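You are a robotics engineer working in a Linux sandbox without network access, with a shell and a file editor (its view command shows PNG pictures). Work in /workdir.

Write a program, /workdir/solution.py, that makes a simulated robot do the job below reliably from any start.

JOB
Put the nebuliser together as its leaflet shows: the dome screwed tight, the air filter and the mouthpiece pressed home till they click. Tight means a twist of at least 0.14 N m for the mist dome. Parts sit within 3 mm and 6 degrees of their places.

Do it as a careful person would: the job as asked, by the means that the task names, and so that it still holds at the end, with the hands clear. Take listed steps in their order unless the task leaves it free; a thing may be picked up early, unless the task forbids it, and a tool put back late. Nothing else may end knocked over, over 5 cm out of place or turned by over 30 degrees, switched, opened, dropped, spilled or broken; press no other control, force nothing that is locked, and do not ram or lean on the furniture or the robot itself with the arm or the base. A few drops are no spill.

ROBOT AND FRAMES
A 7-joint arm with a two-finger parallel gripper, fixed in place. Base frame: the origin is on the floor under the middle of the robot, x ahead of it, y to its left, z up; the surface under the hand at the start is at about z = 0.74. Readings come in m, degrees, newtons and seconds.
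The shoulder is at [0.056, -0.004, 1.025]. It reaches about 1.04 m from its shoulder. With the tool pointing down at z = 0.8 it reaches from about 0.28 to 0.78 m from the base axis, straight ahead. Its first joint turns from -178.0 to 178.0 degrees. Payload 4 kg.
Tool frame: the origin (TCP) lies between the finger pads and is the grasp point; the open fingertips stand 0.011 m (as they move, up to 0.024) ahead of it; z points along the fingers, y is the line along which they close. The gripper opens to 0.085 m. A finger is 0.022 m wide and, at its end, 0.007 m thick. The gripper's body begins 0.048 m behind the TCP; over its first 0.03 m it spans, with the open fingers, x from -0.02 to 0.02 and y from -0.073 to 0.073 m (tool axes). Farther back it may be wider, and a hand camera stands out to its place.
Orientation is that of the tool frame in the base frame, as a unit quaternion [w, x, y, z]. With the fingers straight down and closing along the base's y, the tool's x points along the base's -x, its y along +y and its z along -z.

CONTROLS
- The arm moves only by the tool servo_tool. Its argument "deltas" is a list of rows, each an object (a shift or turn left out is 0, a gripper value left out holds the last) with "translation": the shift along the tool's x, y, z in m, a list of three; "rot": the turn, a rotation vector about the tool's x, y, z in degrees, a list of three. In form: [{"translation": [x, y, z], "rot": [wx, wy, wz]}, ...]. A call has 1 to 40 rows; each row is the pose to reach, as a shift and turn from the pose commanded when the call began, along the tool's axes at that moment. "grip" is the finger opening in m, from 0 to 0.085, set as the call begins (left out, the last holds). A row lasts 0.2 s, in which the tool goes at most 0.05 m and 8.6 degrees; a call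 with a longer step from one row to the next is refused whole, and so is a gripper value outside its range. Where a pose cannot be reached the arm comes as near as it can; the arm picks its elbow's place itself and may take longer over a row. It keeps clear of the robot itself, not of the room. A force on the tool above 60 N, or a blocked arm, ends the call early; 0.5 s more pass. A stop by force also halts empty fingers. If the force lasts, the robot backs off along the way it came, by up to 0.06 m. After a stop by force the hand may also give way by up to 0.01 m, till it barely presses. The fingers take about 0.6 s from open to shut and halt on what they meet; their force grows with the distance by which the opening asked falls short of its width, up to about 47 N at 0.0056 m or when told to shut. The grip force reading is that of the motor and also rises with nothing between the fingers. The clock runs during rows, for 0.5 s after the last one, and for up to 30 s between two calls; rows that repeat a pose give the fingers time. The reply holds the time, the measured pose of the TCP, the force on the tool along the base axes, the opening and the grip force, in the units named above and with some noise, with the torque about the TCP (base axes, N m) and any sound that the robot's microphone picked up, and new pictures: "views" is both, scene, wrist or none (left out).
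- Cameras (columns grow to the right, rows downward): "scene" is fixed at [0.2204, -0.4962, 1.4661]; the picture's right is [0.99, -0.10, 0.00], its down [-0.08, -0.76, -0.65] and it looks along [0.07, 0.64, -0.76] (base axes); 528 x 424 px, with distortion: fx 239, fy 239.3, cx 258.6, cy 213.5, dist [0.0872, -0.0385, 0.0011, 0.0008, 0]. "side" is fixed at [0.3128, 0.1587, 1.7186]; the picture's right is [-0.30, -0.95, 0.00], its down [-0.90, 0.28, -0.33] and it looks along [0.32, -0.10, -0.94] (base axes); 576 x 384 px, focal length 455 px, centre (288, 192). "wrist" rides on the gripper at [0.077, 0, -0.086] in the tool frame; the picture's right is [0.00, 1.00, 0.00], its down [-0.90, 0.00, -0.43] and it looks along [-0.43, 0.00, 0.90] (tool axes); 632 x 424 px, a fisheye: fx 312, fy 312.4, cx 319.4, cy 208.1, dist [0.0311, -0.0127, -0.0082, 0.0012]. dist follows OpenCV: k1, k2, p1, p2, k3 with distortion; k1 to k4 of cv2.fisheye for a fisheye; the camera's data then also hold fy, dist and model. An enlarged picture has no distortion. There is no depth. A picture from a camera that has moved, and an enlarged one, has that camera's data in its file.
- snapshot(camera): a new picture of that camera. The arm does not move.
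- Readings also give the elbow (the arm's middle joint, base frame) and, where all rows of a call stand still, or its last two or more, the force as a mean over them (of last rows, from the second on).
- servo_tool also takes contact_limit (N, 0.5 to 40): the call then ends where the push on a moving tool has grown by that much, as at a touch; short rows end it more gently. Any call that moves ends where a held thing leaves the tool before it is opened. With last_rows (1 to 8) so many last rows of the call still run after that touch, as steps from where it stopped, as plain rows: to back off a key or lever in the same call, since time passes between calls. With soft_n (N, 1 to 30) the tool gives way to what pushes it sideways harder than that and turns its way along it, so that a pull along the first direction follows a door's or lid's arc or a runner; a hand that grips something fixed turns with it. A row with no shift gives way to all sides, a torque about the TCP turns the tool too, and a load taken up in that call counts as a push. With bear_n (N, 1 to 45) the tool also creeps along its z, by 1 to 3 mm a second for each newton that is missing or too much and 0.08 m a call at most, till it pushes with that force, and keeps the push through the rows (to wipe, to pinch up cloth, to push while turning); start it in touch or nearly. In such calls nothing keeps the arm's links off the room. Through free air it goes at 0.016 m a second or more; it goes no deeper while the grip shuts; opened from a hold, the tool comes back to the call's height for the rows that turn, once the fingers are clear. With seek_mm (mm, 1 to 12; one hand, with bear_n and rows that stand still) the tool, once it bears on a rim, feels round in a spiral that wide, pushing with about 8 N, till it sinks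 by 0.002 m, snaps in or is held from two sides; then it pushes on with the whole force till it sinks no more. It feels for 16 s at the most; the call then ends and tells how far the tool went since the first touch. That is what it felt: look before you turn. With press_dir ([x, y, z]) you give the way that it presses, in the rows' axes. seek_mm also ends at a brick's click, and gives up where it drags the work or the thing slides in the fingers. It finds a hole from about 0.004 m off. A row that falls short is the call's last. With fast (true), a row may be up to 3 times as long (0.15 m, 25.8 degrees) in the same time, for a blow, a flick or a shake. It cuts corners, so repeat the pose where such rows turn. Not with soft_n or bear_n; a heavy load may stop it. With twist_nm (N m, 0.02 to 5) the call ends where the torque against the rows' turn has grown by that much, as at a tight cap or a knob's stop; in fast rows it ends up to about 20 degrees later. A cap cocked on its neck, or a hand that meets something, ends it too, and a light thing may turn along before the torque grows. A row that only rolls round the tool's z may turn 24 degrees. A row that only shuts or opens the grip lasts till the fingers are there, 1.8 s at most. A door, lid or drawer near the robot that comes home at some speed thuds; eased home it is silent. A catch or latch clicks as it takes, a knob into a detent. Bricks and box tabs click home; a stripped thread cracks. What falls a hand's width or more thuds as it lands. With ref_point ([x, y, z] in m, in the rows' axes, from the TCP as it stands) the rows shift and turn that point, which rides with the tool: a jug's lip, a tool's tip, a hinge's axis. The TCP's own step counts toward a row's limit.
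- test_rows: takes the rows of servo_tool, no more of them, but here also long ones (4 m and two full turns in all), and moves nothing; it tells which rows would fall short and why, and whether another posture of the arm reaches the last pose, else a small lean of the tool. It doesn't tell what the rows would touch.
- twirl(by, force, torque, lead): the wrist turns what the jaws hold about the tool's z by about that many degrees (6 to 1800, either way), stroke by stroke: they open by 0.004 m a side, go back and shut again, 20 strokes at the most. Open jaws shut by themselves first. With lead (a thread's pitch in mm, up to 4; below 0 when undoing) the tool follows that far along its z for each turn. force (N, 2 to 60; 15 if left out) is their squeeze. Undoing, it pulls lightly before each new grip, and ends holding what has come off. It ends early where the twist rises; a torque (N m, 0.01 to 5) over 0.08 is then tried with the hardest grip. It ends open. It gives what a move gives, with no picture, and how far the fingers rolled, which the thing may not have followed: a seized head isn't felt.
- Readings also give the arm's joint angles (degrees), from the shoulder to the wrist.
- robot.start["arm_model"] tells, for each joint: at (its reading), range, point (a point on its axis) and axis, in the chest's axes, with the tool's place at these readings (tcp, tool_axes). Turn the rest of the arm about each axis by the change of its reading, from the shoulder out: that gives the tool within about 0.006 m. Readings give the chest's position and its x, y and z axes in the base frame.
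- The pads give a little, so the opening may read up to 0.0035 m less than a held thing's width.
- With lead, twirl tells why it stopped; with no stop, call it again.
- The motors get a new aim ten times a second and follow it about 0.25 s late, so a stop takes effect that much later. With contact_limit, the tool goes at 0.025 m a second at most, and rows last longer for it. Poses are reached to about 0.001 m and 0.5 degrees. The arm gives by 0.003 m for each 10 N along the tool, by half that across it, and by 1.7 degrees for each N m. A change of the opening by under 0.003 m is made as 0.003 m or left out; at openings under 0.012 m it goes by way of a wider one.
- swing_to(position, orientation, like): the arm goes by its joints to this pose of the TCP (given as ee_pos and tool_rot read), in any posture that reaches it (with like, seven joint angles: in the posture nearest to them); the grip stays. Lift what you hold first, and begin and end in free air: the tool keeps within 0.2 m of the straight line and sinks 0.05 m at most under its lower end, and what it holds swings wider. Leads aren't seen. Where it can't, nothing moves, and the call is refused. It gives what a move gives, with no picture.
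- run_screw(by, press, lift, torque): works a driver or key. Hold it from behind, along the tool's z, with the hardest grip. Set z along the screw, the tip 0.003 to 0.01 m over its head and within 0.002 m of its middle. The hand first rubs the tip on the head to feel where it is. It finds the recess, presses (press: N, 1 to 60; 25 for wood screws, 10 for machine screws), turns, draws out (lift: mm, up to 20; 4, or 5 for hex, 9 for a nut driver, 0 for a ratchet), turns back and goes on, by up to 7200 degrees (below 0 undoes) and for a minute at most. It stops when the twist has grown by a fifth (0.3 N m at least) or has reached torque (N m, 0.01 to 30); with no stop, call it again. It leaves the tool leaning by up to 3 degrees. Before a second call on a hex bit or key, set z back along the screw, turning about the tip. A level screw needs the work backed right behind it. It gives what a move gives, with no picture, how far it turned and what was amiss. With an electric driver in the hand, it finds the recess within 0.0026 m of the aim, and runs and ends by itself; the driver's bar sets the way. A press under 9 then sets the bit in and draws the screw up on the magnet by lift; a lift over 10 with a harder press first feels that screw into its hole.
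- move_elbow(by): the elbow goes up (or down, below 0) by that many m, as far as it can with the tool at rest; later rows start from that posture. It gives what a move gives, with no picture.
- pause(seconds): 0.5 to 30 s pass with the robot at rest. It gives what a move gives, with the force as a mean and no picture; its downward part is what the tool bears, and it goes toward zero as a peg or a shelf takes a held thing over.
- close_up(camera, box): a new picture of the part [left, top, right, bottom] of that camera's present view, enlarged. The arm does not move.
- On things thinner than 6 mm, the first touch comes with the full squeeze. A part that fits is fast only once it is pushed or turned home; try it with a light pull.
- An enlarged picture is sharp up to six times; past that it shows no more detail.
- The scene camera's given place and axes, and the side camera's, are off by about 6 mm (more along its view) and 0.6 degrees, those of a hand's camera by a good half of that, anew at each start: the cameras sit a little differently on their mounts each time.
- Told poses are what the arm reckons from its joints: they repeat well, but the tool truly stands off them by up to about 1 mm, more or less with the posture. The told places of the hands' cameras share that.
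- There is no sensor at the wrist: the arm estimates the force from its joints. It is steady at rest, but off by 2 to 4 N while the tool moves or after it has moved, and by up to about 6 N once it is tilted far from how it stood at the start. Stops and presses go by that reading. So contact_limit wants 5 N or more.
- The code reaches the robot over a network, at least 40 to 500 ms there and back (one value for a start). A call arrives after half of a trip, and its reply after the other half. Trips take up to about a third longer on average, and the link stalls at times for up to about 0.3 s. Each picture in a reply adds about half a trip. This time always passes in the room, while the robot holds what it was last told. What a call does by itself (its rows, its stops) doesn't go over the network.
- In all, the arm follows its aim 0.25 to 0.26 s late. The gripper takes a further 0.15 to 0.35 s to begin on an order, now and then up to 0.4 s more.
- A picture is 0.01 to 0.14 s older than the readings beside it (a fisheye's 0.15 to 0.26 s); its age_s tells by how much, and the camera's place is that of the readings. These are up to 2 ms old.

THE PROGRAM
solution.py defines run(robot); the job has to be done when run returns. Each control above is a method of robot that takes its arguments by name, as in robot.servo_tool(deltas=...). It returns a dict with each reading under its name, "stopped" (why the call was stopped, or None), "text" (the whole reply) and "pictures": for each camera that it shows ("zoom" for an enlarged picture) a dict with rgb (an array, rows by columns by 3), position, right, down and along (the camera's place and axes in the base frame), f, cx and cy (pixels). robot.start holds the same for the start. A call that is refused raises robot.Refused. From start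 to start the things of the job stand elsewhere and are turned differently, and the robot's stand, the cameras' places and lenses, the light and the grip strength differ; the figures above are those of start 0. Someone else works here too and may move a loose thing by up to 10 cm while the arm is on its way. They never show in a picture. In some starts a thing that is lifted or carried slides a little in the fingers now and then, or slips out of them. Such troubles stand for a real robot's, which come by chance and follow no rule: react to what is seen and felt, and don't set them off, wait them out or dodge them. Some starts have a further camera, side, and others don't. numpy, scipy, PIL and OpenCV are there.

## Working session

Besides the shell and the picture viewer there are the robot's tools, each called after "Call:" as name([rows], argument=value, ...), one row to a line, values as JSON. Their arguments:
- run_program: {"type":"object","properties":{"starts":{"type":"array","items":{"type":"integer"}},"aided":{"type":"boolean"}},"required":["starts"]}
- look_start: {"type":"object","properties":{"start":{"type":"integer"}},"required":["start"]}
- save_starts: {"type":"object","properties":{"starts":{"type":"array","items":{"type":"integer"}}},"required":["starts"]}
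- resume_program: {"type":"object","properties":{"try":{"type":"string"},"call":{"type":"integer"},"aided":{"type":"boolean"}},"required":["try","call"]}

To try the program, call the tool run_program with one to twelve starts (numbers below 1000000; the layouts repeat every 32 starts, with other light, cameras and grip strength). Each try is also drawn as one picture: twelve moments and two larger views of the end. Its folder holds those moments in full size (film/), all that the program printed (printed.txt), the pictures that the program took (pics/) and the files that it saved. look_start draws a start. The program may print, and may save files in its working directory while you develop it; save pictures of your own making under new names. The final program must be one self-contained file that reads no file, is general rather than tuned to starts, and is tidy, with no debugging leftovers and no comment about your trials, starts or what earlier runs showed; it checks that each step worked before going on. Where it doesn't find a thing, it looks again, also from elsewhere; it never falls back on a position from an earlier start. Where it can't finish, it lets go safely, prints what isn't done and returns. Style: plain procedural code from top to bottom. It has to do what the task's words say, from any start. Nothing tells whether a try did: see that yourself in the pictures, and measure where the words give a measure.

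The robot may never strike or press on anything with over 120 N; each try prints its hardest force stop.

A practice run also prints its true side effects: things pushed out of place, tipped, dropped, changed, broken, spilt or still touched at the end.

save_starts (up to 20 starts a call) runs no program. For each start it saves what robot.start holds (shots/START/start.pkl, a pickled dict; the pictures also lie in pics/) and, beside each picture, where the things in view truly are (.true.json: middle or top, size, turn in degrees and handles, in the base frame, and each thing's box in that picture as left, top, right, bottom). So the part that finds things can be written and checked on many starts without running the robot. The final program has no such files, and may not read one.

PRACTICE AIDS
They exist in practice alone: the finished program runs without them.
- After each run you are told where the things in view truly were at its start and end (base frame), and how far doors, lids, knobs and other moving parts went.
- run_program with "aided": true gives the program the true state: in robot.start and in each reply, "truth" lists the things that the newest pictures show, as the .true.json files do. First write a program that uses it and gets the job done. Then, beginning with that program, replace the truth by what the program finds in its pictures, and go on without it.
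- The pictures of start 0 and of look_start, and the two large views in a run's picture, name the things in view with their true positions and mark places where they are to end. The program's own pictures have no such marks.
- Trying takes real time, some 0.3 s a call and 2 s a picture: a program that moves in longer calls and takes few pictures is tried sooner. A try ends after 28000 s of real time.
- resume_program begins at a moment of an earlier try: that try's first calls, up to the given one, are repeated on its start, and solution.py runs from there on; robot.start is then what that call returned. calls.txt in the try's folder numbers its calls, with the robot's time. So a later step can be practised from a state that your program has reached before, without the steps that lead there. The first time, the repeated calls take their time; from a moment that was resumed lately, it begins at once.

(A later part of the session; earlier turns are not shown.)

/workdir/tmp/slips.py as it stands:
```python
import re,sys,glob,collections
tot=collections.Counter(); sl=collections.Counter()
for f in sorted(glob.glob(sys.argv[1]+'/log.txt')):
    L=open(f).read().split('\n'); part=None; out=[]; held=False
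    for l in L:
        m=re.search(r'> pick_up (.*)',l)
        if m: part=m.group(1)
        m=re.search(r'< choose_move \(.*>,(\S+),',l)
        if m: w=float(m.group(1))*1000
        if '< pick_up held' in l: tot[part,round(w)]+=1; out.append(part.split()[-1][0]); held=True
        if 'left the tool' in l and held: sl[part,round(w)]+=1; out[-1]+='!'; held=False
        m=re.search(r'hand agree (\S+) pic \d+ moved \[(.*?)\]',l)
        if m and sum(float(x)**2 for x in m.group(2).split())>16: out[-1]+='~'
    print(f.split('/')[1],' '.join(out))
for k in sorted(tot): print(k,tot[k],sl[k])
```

Call:
run_program(starts=[32,33,34,35,36,37,38,39,40,41,42,43])

```text
start 32: the program ran to its end; ended at 956 s after 509 calls; force stops 0; side effects: none; picture: runs/036_start32/film.png
truly, at the start (base frame, m): nebuliser middle [0.716, -0.053, 0.781], turned 94.0 degrees; medicine cup middle [0.678, 0.336, 0.76], turned 165.0 degrees; mist baffle middle [0.766, 0.23, 0.754], turned -80.0 degrees; air filter middle [0.6, 0.28, 0.754], turned -18.0 degrees; mist dome middle [0.542, 0.062, 0.769], turned 134.0 degrees; mouthpiece middle [0.623, -0.236, 0.752], turned 157.0 degrees; drying peg middle [0.565, -0.18, 0.752], turned -90.0 degrees
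truly, at the end (base frame, m): nebuliser middle [0.718, -0.053, 0.781], turned 88.0 degrees; medicine cup middle [0.713, -0.093, 0.816], turned 118.0 degrees; mist baffle middle [0.712, -0.093, 0.843], turned -131.0 degrees; air filter middle [0.694, 0.005, 0.81], turned -34.0 degrees; mist dome middle [0.712, -0.093, 0.852], turned 175.0 degrees; mouthpiece middle [0.719, -0.093, 0.906], turned 90.0 degrees; drying peg middle [0.565, -0.18, 0.752], turned -90.0 degrees
The nebuliser is assembled.

start 33: the program ran to its end; ended at 1125 s after 604 calls; force stops 0; side effects: none; picture: runs/036_start33/film.png
truly, at the start (base frame, m): nebuliser middle [0.645, -0.11, 0.781], turned -90.0 degrees; medicine cup middle [0.727, 0.157, 0.76], turned -65.0 degrees; mist baffle middle [0.564, 0.33, 0.754], turned -63.0 degrees; air filter middle [0.531, -0.048, 0.754], turned -124.0 degrees; mist dome middle [0.698, -0.276, 0.769], turned 121.0 degrees; mouthpiece middle [0.731, -0.135, 0.752], turned 146.0 degrees; yellow lead middle [0.592, 0.417, 0.743]; blue lead middle [0.697, 0.324, 0.743]; yellow plug middle [0.698, 0.391, 0.746], turned -90.0 degrees
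truly, at the end (base frame, m): nebuliser middle [0.644, -0.11, 0.781], turned -91.0 degrees; medicine cup middle [0.651, -0.07, 0.816], turned -109.0 degrees; mist baffle middle [0.651, -0.07, 0.843], turned -108.0 degrees; air filter middle [0.669, -0.168, 0.81], turned -170.0 degrees; mist dome middle [0.65, -0.07, 0.852], turned 104.0 degrees; mouthpiece middle [0.643, -0.07, 0.907], turned -90.0 degrees
The nebuliser is assembled.

start 34: the program ran to its end; ended at 814 s after 453 calls; force stops 0; side effects: none; picture: runs/036_start34/film.png
truly, at the start (base frame, m): nebuliser middle [0.535, -0.097, 0.781], turned -87.0 degrees; medicine cup middle [0.651, 0.1, 0.76], turned -170.0 degrees; mist baffle middle [0.508, 0.222, 0.754], turned 4.0 degrees; air filter middle [0.658, 0.011, 0.754], turned -152.0 degrees; mist dome middle [0.639, -0.296, 0.769], turned 48.0 degrees; mouthpiece middle [0.464, -0.361, 0.752], turned -157.0 degrees; drying peg middle [0.485, -0.271, 0.752], turned -124.0 degrees; nebuliser leaflet middle [0.832, -0.025, 0.873], turned -93.0 degrees
truly, at the end (base frame, m): nebuliser middle [0.531, -0.096, 0.781], turned -95.0 degrees; medicine cup middle [0.54, -0.057, 0.816], turned 145.0 degrees; mist baffle middle [0.54, -0.057, 0.843], turned -70.0 degrees; air filter middle [0.552, -0.156, 0.81], turned 121.0 degrees; mist dome middle [0.539, -0.056, 0.852], turned 59.0 degrees; mouthpiece middle [0.532, -0.056, 0.906], turned -95.0 degrees; drying peg middle [0.485, -0.271, 0.752], turned -124.0 degrees
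The nebuliser is assembled.

start 35: the program ran to its end; ended at 947 s after 503 calls; force stops 0; side effects: none; picture: runs/036_start35/film.png
truly, at the start (base frame, m): nebuliser middle [0.637, -0.067, 0.781], turned -44.0 degrees; medicine cup middle [0.626, 0.224, 0.76], turned -74.0 degrees; mist baffle middle [0.716, 0.127, 0.754], turned -30.0 degrees; air filter middle [0.639, 0.106, 0.754], turned -18.0 degrees; mist dome middle [0.682, -0.338, 0.769], turned -53.0 degrees; mouthpiece middle [0.687, -0.3, 0.752], turned -114.0 degrees; yellow lead middle [0.592, 0.417, 0.743]
truly, at the end (base frame, m): nebuliser middle [0.718, -0.058, 0.781], turned -51.0 degrees; medicine cup middle [0.697, -0.024, 0.816], turned -110.0 degrees; mist baffle middle [0.698, -0.024, 0.843], turned -36.0 degrees; air filter middle [0.775, -0.087, 0.81], turned -23.0 degrees; mist dome middle [0.697, -0.024, 0.852], turned 18.0 degrees; mouthpiece middle [0.691, -0.028, 0.906], turned -51.0 degrees
The nebuliser is assembled.

start 36: the program ran to its end; ended at 954 s after 500 calls; force stops 0; side effects: none; picture: runs/036_start36/film.png
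truly, at the start (base frame, m): nebuliser middle [0.586, -0.004, 0.781], turned 92.0 degrees; medicine cup middle [0.711, 0.134, 0.76], turned 126.0 degrees; mist baffle middle [0.593, 0.312, 0.754], turned -66.0 degrees; air filter middle [0.74, 0.014, 0.754], turned 105.0 degrees; mist dome middle [0.718, -0.216, 0.769], turned -12.0 degrees; mouthpiece middle [0.498, 0.103, 0.752], turned -112.0 degrees; drying peg middle [0.515, -0.18, 0.752], turned -90.0 degrees
truly, at the end (base frame, m): nebuliser middle [0.585, -0.004, 0.781], turned 90.0 degrees; medicine cup middle [0.581, -0.043, 0.816], turned 82.0 degrees; mist baffle middle [0.58, -0.044, 0.843], turned -112.0 degrees; air filter middle [0.56, 0.054, 0.81], turned 119.0 degrees; mist dome middle [0.58, -0.044, 0.852], turned 111.0 degrees; mouthpiece middle [0.587, -0.044, 0.906], turned 90.0 degrees; drying peg middle [0.515, -0.18, 0.752], turned -90.0 degrees
The nebuliser is assembled.

start 37: the program ran to its end; ended at 887 s after 469 calls; force stops 0; side effects: none; picture: runs/036_start37/film.png
truly, at the start (base frame, m): nebuliser middle [0.536, -0.036, 0.781], turned 161.0 degrees; medicine cup middle [0.565, 0.135, 0.76], turned 30.0 degrees; mist baffle middle [0.564, 0.295, 0.754], turned -1.0 degrees; air filter middle [0.649, 0.274, 0.754], turned 150.0 degrees; mist dome middle [0.645, -0.287, 0.769], turned -24.0 degrees; mouthpiece middle [0.66, -0.228, 0.752], turned -99.0 degrees; drying peg middle [0.465, -0.23, 0.752], turned -90.0 degrees
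truly, at the end (base frame, m): nebuliser middle [0.537, -0.035, 0.781], turned 159.0 degrees; medicine cup middle [0.573, -0.054, 0.816], turned 9.0 degrees; mist baffle middle [0.573, -0.054, 0.843], turned -22.0 degrees; air filter middle [0.473, -0.038, 0.81], turned 144.0 degrees; mist dome middle [0.572, -0.054, 0.852], turned -45.0 degrees; mouthpiece middle [0.575, -0.048, 0.907], turned 158.0 degrees; drying peg middle [0.465, -0.23, 0.752], turned -90.0 degrees; nebuliser leaflet middle [0.792, 0.007, 0.873], turned -90.0 degrees
The nebuliser is assembled.

start 38: the program ran to its end; ended at 879 s after 461 calls; force stops 0; side effects: none; picture: runs/036_start38/film.png
truly, at the start (base frame, m): nebuliser middle [0.681, -0.043, 0.781], turned -100.0 degrees; medicine cup middle [0.535, 0.094, 0.76], turned -133.0 degrees; mist baffle middle [0.631, 0.297, 0.754], turned 4.0 degrees; air filter middle [0.615, 0.123, 0.754], turned 53.0 degrees; mist dome middle [0.673, -0.228, 0.769], turned 11.0 degrees; mouthpiece middle [0.618, -0.29, 0.752], turned 105.0 degrees; drying peg middle [0.565, -0.23, 0.752], turned -90.0 degrees
truly, at the end (base frame, m): nebuliser middle [0.682, -0.043, 0.781], turned -101.0 degrees; medicine cup middle [0.694, -0.005, 0.816], turned -132.0 degrees; mist baffle middle [0.694, -0.005, 0.843], turned -22.0 degrees; air filter middle [0.696, -0.105, 0.81], turned 41.0 degrees; mist dome middle [0.694, -0.004, 0.852], turned 102.0 degrees; mouthpiece middle [0.687, -0.003, 0.906], turned -101.0 degrees; drying peg middle [0.565, -0.23, 0.752], turned -90.0 degrees
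The nebuliser is assembled.

start 39: the program ran to its end; ended at 821 s after 441 calls; force stops 0; side effects: none; picture: runs/036_start39/film.png
truly, at the start (base frame, m): nebuliser middle [0.565, -0.095, 0.781], turned 85.0 degrees; medicine cup middle [0.524, 0.313, 0.76], turned 166.0 degrees; mist baffle middle [0.677, 0.107, 0.754], turned 15.0 degrees; air filter middle [0.458, -0.197, 0.754], turned -72.0 degrees; mist dome middle [0.717, -0.021, 0.769], turned -30.0 degrees; mouthpiece middle [0.546, -0.394, 0.752], turned -101.0 degrees; drying peg middle [0.515, -0.28, 0.752], turned -90.0 degrees
truly, at the end (base frame, m): nebuliser middle [0.569, -0.095, 0.781], turned 79.0 degrees; medicine cup middle [0.558, -0.134, 0.816], turned 110.0 degrees; mist baffle middle [0.558, -0.134, 0.843], turned -41.0 degrees; air filter middle [0.555, -0.033, 0.81], turned -67.0 degrees; mist dome middle [0.557, -0.133, 0.852], turned 35.0 degrees; mouthpiece middle [0.564, -0.135, 0.906], turned 79.0 degrees; drying peg middle [0.515, -0.28, 0.752], turned -90.0 degrees
The nebuliser is assembled.

start 40: the program ran to its end; ended at 840 s after 432 calls; force stops 0; side effects: none; picture: runs/036_start40/film.png
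truly, at the start (base frame, m): nebuliser middle [0.583, -0.108, 0.781], turned 165.0 degrees; medicine cup middle [0.683, 0.082, 0.76], turned -70.0 degrees; mist baffle middle [0.605, 0.076, 0.754], turned 35.0 degrees; air filter middle [0.488, 0.064, 0.754], turned 93.0 degrees; mist dome middle [0.714, -0.323, 0.769], turned 15.0 degrees; mouthpiece middle [0.512, -0.21, 0.752], turned 99.0 degrees; drying peg middle [0.515, -0.33, 0.752], turned -90.0 degrees
truly, at the end (base frame, m): nebuliser middle [0.583, -0.107, 0.781], turned 163.0 degrees; medicine cup middle [0.621, -0.123, 0.816], turned -87.0 degrees; mist baffle middle [0.62, -0.123, 0.843], turned 18.0 degrees; air filter middle [0.52, -0.115, 0.81], turned 77.0 degrees; mist dome middle [0.62, -0.123, 0.852], turned 97.0 degrees; mouthpiece middle [0.622, -0.117, 0.906], turned 164.0 degrees
The nebuliser is assembled.

start 41: the program ran to its end; ended at 736 s after 402 calls; force stops 0; side effects: none; picture: runs/036_start41/film.png
truly, at the start (base frame, m): nebuliser middle [0.617, 0.006, 0.781], turned 68.0 degrees; medicine cup middle [0.733, 0.261, 0.76], turned -69.0 degrees; mist baffle middle [0.778, 0.142, 0.754], turned -88.0 degrees; air filter middle [0.761, -0.043, 0.754], turned 162.0 degrees; mist dome middle [0.731, -0.255, 0.769], turned 53.0 degrees; mouthpiece middle [0.579, -0.24, 0.754], turned 96.0 degrees
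truly, at the end (base frame, m): nebuliser middle [0.616, 0.007, 0.781], turned 67.0 degrees; medicine cup middle [0.596, -0.028, 0.816], turned -62.0 degrees; mist baffle middle [0.596, -0.028, 0.843], turned -81.0 degrees; air filter middle [0.615, 0.07, 0.81], turned 170.0 degrees; mist dome middle [0.595, -0.028, 0.852], turned -99.0 degrees; mouthpiece middle [0.602, -0.031, 0.906], turned 67.0 degrees; drying peg middle [0.565, -0.18, 0.752], turned -90.0 degrees
The nebuliser is assembled.

start 42: the program ran to its end; ended at 734 s after 402 calls; force stops 0; side effects: none; picture: runs/036_start42/film.png
truly, at the start (base frame, m): nebuliser middle [0.584, -0.03, 0.781], turned -20.0 degrees; medicine cup middle [0.547, 0.124, 0.76], turned 79.0 degrees; mist baffle middle [0.688, 0.121, 0.754], turned 118.0 degrees; air filter middle [0.498, 0.204, 0.754], turned -35.0 degrees; mist dome middle [0.63, -0.207, 0.769], turned 102.0 degrees; mouthpiece middle [0.444, -0.341, 0.752], turned 109.0 degrees; drying peg middle [0.515, -0.28, 0.752], turned -90.0 degrees
truly, at the end (base frame, m): nebuliser middle [0.584, -0.03, 0.781], turned -20.0 degrees; medicine cup middle [0.549, -0.011, 0.816], turned 57.0 degrees; mist baffle middle [0.548, -0.011, 0.843], turned 98.0 degrees; air filter middle [0.647, -0.025, 0.81], turned -56.0 degrees; mist dome middle [0.548, -0.011, 0.852], turned 101.0 degrees; mouthpiece middle [0.546, -0.018, 0.906], turned -20.0 degrees; drying peg middle [0.515, -0.28, 0.752], turned -90.0 degrees
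The nebuliser is assembled.

start 43: the program ran to its end; ended at 1059 s after 561 calls; force stops 0; side effects: none; picture: runs/036_start43/film.png
truly, at the start (base frame, m): nebuliser middle [0.578, 0.025, 0.781], turned 152.0 degrees; medicine cup middle [0.542, 0.274, 0.76], turned -92.0 degrees; mist baffle middle [0.414, -0.027, 0.754], turned -90.0 degrees; air filter middle [0.412, 0.088, 0.754], turned 66.0 degrees; mist dome middle [0.504, -0.126, 0.769], turned 139.0 degrees; mouthpiece middle [0.642, -0.157, 0.752], turned -101.0 degrees; drying peg middle [0.465, -0.23, 0.752], turned -90.0 degrees
truly, at the end (base frame, m): nebuliser middle [0.578, 0.025, 0.781], turned 151.0 degrees; medicine cup middle [0.611, 0.002, 0.816], turned -119.0 degrees; mist baffle middle [0.61, 0.001, 0.843], turned -127.0 degrees; air filter middle [0.515, 0.031, 0.81], turned 37.0 degrees; mist dome middle [0.611, 0.002, 0.852], turned -161.0 degrees; mouthpiece middle [0.614, 0.008, 0.907], turned 151.0 degrees; drying peg middle [0.465, -0.23, 0.752], turned -90.0 degrees
The nebuliser is assembled.
```

```bash
cd /workdir; ls; ls src tmp | head -100; wc -l src/*; cat build.sh; ls runs | tail -8
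```

```text
build.sh
devlib.py
exp
mk.sh
pics
runs
shots
solution.py
src
start0
tmp
src:
a_shapes.py
b_vision.py
c_plan.py
d_arm.py
e_job.py
z_dev.py

tmp:
a1.py
bad0ece.pkl
bad1ece.pkl
cams.pkl
data.py
ed1.py
ed2.py
ed3.py
ed4.py
ed5.py
falls.py
geo.pkl
geo.py
geo1.py
geo2.py
geo3.py
im0.pkl
im1.pkl
im10.pkl
im11.pkl
im12.pkl
im13.pkl
im14.pkl
im15.pkl
im16.pkl
im17.pkl
im18.pkl
im19.pkl
im2.pkl
im20.pkl
im21.pkl
im22.pkl
im23.pkl
im24.pkl
im25.pkl
im26.pkl
im27.pkl
im28.pkl
im29.pkl
im3.pkl
im30.pkl
im31.pkl
im4.pkl
im5.pkl
im6.pkl
im7.pkl
im8.pkl
im9.pkl
l22.txt
lay.py
lg.sh
m.png
m0.png
m1.png
m2.png
m_old.png
mkslip.py
mont.py
mounts.pkl
o0.txt
o1.txt
o_new.txt
o_old.txt
plain0.pkl
plain1.pkl
plain10.pkl
plain11.pkl
plain12.pkl
plain13.pkl
plain14.pkl
plain15.pkl
plain16.pkl
plain17.pkl
plain18.pkl
plain19.pkl
plain2.pkl
plain20.pkl
plain21.pkl
plain22.pkl
plain23.pkl
plain24.pkl
plain25.pkl
plain26.pkl
plain27.pkl
plain28.pkl
plain29.pkl
plain3.pkl
plain30.pkl
plain31.pkl
plain4.pkl
plain5.pkl
  213 src/a_shapes.py
  395 src/b_vision.py
  301 src/c_plan.py
  272 src/d_arm.py
  421 src/e_job.py
   76 src/z_dev.py
 1678 total
#!/bin/bash
cd /workdir; cat src/[a-e]_*.py > solution.py; [ "$1" = dev ] && cat src/z_dev.py >> solution.py; python -m pyflakes solution.py 2>/dev/null; wc -l solution.py
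036_start36
036_start37
036_start38
036_start39
036_start40
036_start41
036_start42
036_start43
```

```bash
cd /workdir; export OMP_NUM_THREADS=1; cat tmp/sum.sh; bash tmp/sum.sh 036 2>&1 | tail -60; python tmp/slips.py 'runs/036*'; grep -l press_on_shoulder runs/036*/log.txt runs/036*/*/log.txt 2>/dev/null
```

```text
#!/bin/bash
cd /workdir
for r in $(ls -d runs/$1_* | sort -V); do f=$r/log.txt; echo "$(basename $r): slip $(grep -c 'left the tool' $f) unseen $(grep -c UNSEEN $f) missed $(grep -c '< pick_up missed' $f) picks $(grep -c '< pick_up held' $f) seek $(grep -c '< feel_for' $f) nopress $(grep -c 'press_home False' $f) noplan $(grep -c 'choose_move None' $f) noend $(grep -c 'choose_end None' $f) screw $(grep -c '< screw_dome' $f) OOR $(grep 'out of reach' $f | grep -vc 'joint 6 at') limit $(grep -c 'passed its limit' $f) tw $(grep twists $f | tail -1 | sed -E 's/.*, ([^,]*, [^,]*)\]/\1/')"; done
036_start32: slip 2 unseen 0 missed 0 picks 9 seek 0 nopress 0 noplan 0 noend 0 screw 2 OOR 0 limit 0 tw 0.76, 0.72
036_start33: slip 3 unseen 1 missed 0 picks 12 seek 0 nopress 0 noplan 0 noend 0 screw 1 OOR 0 limit 0 tw 0.84, 0.92
036_start34: slip 2 unseen 0 missed 0 picks 9 seek 0 nopress 0 noplan 0 noend 0 screw 1 OOR 0 limit 0 tw 0.54, 0.62
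036_start35: slip 0 unseen 1 missed 0 picks 9 seek 0 nopress 0 noplan 0 noend 0 screw 1 OOR 0 limit 0 tw 0.71, 0.81
036_start36: slip 0 unseen 1 missed 1 picks 9 seek 0 nopress 0 noplan 0 noend 0 screw 1 OOR 0 limit 0 tw 0.56, 0.61
036_start37: slip 0 unseen 0 missed 0 picks 9 seek 0 nopress 0 noplan 0 noend 0 screw 1 OOR 0 limit 0 tw 0.56, 0.57
036_start38: slip 1 unseen 0 missed 0 picks 9 seek 0 nopress 0 noplan 0 noend 0 screw 1 OOR 0 limit 0 tw 0.63, 0.75
036_start39: slip 0 unseen 1 missed 0 picks 7 seek 0 nopress 0 noplan 0 noend 0 screw 1 OOR 0 limit 0 tw 0.56, 0.4
036_start40: slip 0 unseen 0 missed 0 picks 8 seek 0 nopress 0 noplan 0 noend 0 screw 1 OOR 0 limit 0 tw 0.81, 0.63
036_start41: slip 0 unseen 0 missed 0 picks 7 seek 0 nopress 0 noplan 0 noend 0 screw 1 OOR 0 limit 0 tw 0.54, 0.73
036_start42: slip 0 unseen 0 missed 0 picks 7 seek 0 nopress 0 noplan 0 noend 0 screw 1 OOR 0 limit 0 tw 0.62, 0.82
036_start43: slip 0 unseen 1 missed 1 picks 9 seek 0 nopress 0 noplan 0 noend 6 screw 1 OOR 2 limit 0 tw 0.65, 0.66
036_start32 f! f c b! b d d m m
036_start33 f c b d d d m! m m! m! m m
036_start34 f c b! b! b d d m m
036_start35 f c b d d d m m m
036_start36 f c b d d d m m m
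036_start37 f c b d d d m m m
036_start38 f c b d d d m! m m
036_start39 f c b d d m m
036_start40 f c b d d d m m
036_start41 f c b d d m m
036_start42 f c b d d m m
036_start43 f c b d~ d m m m~ m
('air filter', 27) 13 1
('medicine cup', 42) 12 0
('mist baffle', 13) 15 3
('mist dome', 19) 2 0
('mist dome', 59) 28 0
('mouthpiece', 25) 4 1
('mouthpiece', 26) 29 2
('mouthpiece', 69) 1 1
```

```bash
cd /workdir; cat src/a_shapes.py
```

```text
"""Assemble the nebuliser: air filter, medicine cup, mist baffle, mist dome, mouthpiece.

Things are found by fitting their outlines to close-ups of the hand camera. Grasps and
paths are chosen against a height map of all that was found. Poses are 4 x 4 matrices in
the base frame; shapes are written in mm, all else is in m and degrees.
"""
import cv2
import numpy as np
from scipy.spatial.transform import Rotation

MM = 0.001
X, Y, Z = np.eye(3)


# ---------------------------------------------------------------- geometry

def shift(vector):
    pose = np.eye(4)
    pose[:3, 3] = vector
    return pose


def turn(rotation_vector):
    pose = np.eye(4)
    pose[:3, :3] = Rotation.from_rotvec(rotation_vector, degrees=True).as_matrix()
    return pose


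def turn_of(pose):
    return Rotation.from_matrix(pose[..., :3, :3]).as_rotvec(degrees=True)


def place(pose, points):
    """The points under a pose, or under each of a stack of poses."""
    if pose.ndim == 2:
        return points @ pose[:3, :3].T + pose[:3, 3]
    return points @ pose[:, :3, :3].transpose(0, 2, 1) + pose[:, None, :3, 3]


def unit(vectors):
    return vectors / (np.linalg.norm(vectors, axis=-1, keepdims=True) + 1e-12)


def angle(a, b):
    return np.degrees(np.arccos(np.clip((unit(a) * unit(b)).sum(-1), -1, 1)))


def turn_onto(a, b):
    """The smallest turn that takes direction a to direction b."""
    return turn(unit(np.cross(a, b) + 1e-9 * Y) * angle(a, b))


def span(low, high, step):
    return np.linspace(low, high, int(np.ceil(abs(high - low) / step)) + 1)


def grid(*axes):
    return np.stack(np.meshgrid(*axes, indexing="ij"), -1).reshape(-1, len(axes))


inverse = np.linalg.inv


# ---------------------------------------------------------------- shapes

def lathe(profile, colours, rims, frame=np.eye(4)):
    """A turned piece: (radius, height) points, a colour letter for each stretch between
    them, and the points that show as a rim."""
    piece = {"cones": [], "edges": [], "skin": [], "paint": []}
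    for (r0, z0), (r1, z1), colour in zip(profile, profile[1:], colours):
        piece["cones"].append((frame, np.array([r0, z0, r1, z1]) * MM))
        count = int(np.hypot(r1 - r0, z1 - z0) / 3) + 1
        for share in (np.arange(count) + 0.5) / count:
            points = place(frame, ring(r0 + (r1 - r0) * share, z0 + (z1 - z0) * share, 3)[1:] * MM)
            piece["skin"] += list(points)
            piece["paint"] += [colour] * len(points)
    for index in rims:
        points = place(frame, ring(*profile[index], 1.5) * MM)
        piece["edges"] += list(zip(points, points[1:]))
    return piece


def ring(radius, height, step):
    around = span(0, 2 * np.pi, step / max(radius, step))
    return np.c_[radius * np.cos(around), radius * np.sin(around), height + 0 * around]


def lines(corners, step=2):
    """Sharp edges that run from corner to corner."""
    corners = np.array(corners, float)
    edges = []
    for a, b in zip(corners, corners[1:]):
        points = (a + (b - a) * span(0, 1, step / np.linalg.norm(b - a))[:, None]) * MM
        edges += list(zip(points, points[1:]))
    return {"edges": edges}


def rectangle(x0, x1, y0, y1, height):
    return [(x0, y0, height), (x1, y0, height), (x1, y1, height), (x0, y1, height), (x0, y0, height)]


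def patch(points, colour):
    return {"skin": list(points * MM), "paint": [colour] * len(points)}


def shape(*pieces, **facts):
    def gather(key):
        return [item for piece in pieces for item in piece.get(key, [])]

    edges = np.array(gather("edges"))
    skin = np.array(gather("skin")).reshape(-1, 3)
    hull = np.r_[skin, edges[:, 0]]
    return dict(facts, edge=edges.mean(1), tangent=unit(edges[:, 1] - edges[:, 0]), skin=skin, hull=hull,
                paint=np.array(gather("paint")), middle=(hull.min(0) + hull.max(0)) / 2,
                size=np.linalg.norm(np.ptp(hull, axis=0)) / 2,
                frames=np.array([frame for frame, _ in gather("cones")]).reshape(-1, 4, 4),
                cones=np.array([cone for _, cone in gather("cones")]).reshape(-1, 4))


def leaning(polar, heading=0):
    """A direction so many degrees off the z axis."""
    return (turn(Z * heading) @ turn(Y * polar))[:3, 2]


def bend(degrees):
    """The frame on the mouthpiece's centre line so far round its bend."""
    return shift(np.array([0, -13.7, 28.15]) * MM) @ turn(X * degrees) @ shift(Y * 13.7 * MM)


def casing_outline():
    corners = [ring(16, 70, 2.1)[quarter * 12:quarter * 12 + 13] + (79 * x, 49 * y, 0)
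               for quarter, (x, y) in enumerate([(1, 1), (-1, 1), (-1, -1), (1, -1)])]
    return np.concatenate(corners + [corners[0][:1]])


def on_board(points):
    """Points of the leaflet's page, which leans back from its foot."""
    return place(turn(X * 60), np.array(points, float)) + (0, 0, 4)


COLLAR = np.array([-40, 5, 0]) * MM
PORT = np.array([58, 26, 0]) * MM
CASING = np.array([[(-96, -56, 0), (96, 56, 70)], [(-86, -66, 0), (86, 66, 70)]]) * MM

SHAPES = {
    "nebuliser": shape(
        lines(casing_outline()), lines(rectangle(27, 77, -47, -17, 70)),
        lathe([(26, 70), (26, 82), (22.3, 82), (22.3, 60)], "---", [1, 2], shift(COLLAR)),
        lathe([(10.5, 70)], "", [0], shift(PORT)),
        patch(grid(span(-84, 84, 3), span(-63, 63, 3), [70]), "-"),
        patch(grid(span(-93, 93, 3), span(-54, 54, 3), [70]), "-"),
        patch(casing_outline() * (1, 1, 0), "-"),
        rests=[Z], round=False),
    "leaflet": shape(
        lines(on_board(rectangle(-210, 210, 0, 297, 0)), 6),
        patch(on_board(grid(span(-210, 210, 3), span(0, 297, 4), [0])), "-"),
        patch(grid(span(-210, 210, 3), span(150, 200, 3), [262]), "-"), patch(np.zeros((1, 3)), "-"),
        rests=[Z], round=False),
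    "peg": shape(
        lines(rectangle(-35, 35, -35, 35, 12)),
        lathe([(8.4, 12), (8.4, 23), (7.9, 23.7), (0, 24)], "ooo", [0, 2]),
        patch(grid(span(-34, 34, 3), span(-34, 34, 3), [12]), "o"), patch(np.zeros((1, 3)), "-"),
        rests=[Z], round=False),
    "air filter": shape(
        lathe([(0, 0), (8.6, 0), (9.8, 1.2), (9.8, 14), (13.6, 14), (13.6, 26.3), (12.8, 27.7), (0, 28)],
              "---bbbb", [1, 4, 6]),
        rests=[Z, X, leaning(75.6), -Z], round=True),
    "medicine cup": shape(
        lathe([(0, 0), (14.8, 0), (20.6, 26), (25, 26), (25, 28), (21, 28), (21, 40), (18.3, 40),
               (12.5, 2), (0, 2)], "-ggggggg-", [1, 3, 4, 6, 7]),
        rests=[Z, leaning(68.6), -Z], round=True),
    "mist baffle": shape(
        lathe([(0, 0), (16, 0), (18.6, 7), (22, 7), (22, 9), (15, 9), (11, 9), (6.4, 9), (6.4, 26.8),
               (5.8, 27.9), (0, 28.3)], "yyyyy-yyyy", [1, 3, 4, 5, 6, 9]),
        rests=[Z, leaning(130)], round=True),
    "mist dome": shape(
        lathe([(26.2, 16), (26.2, 0), (29.4, 0), (29.4, 16), (29, 16), (29, 51.5), (26.2, 51.5), (13.5, 65),
               (9.6, 65), (9.6, 80.5), (8.4, 82), (0, 82)], "bbb--------", [1, 2, 3, 5, 6, 7, 8, 10]),
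        rests=[Z, X], round=True),
    "mouthpiece": shape(
        lathe([(0, 17), (9.7, 17), (9.7, 0), (12.9, 0), (12.9, 20), (11.5, 20), (11.5, 29.5)],
              "--wwww", [2, 3, 4]),
        *[lathe([(11.5, -2.6), (11.5, 2.6)], "w", [], bend(degrees)) for degrees in (11.75, 23.5, 35.25)],
        lathe([(11.5, -1.4), (11.5, 21), (12.6, 21), (12.6, 24.4), (8.5, 24.4), (8.5, 8), (0, 8)],
              "wwww--", [2, 3, 4], bend(47)),
        rests=[Z, leaning(96), leaning(96, 180)], round=False),
}


def fingertips(opening):
    """How far the fingertips stand ahead of the TCP."""
    return np.sqrt(0.05715 ** 2 - (opening / 2 - 0.006) ** 2) - 0.03367


def finger_boxes(opening):
    """Both fingers as boxes (lower and upper corner) in the tool frame."""
    boxes = np.array([[(-11, 0, -37.5), (11, 8, 0)], [(-13, 6, -30), (13, 15, -18)],
                      [(-14, 6, -40), (14, 23, -30)], [(-20, 1, -58), (20, 31, -40)]]) * MM
    boxes = boxes + (0, opening / 2, fingertips(opening))
    return np.r_[boxes, np.sort(boxes * (1, -1, 1), axis=1)]


def pad_edges(opening):
    """The edges of the finger pads that the hand camera sees."""
    pieces = []
    for side in (1, -1):
        edges = [[(11, 1.53, -36), (11, 1.53, -6)], [(11, 6.57, -36), (11, 6.57, -6)],
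                 [(11, 1.8, -37.36), (11, 6.3, -37.36)], [(9.57, 0.5, -1.43), (9.57, 6, -1.43)],
                 [(-11, 0, -36), (-11, 0, -6)], [(-10, 0, -37.36), (10, 0, -37.36)]]
        for edge in edges:
            corners = np.add(edge, (0, opening / 2 / MM, fingertips(opening) / MM))
            pieces.append(lines(corners * (1, side, 1), 1))
    return shape(*pieces)
```

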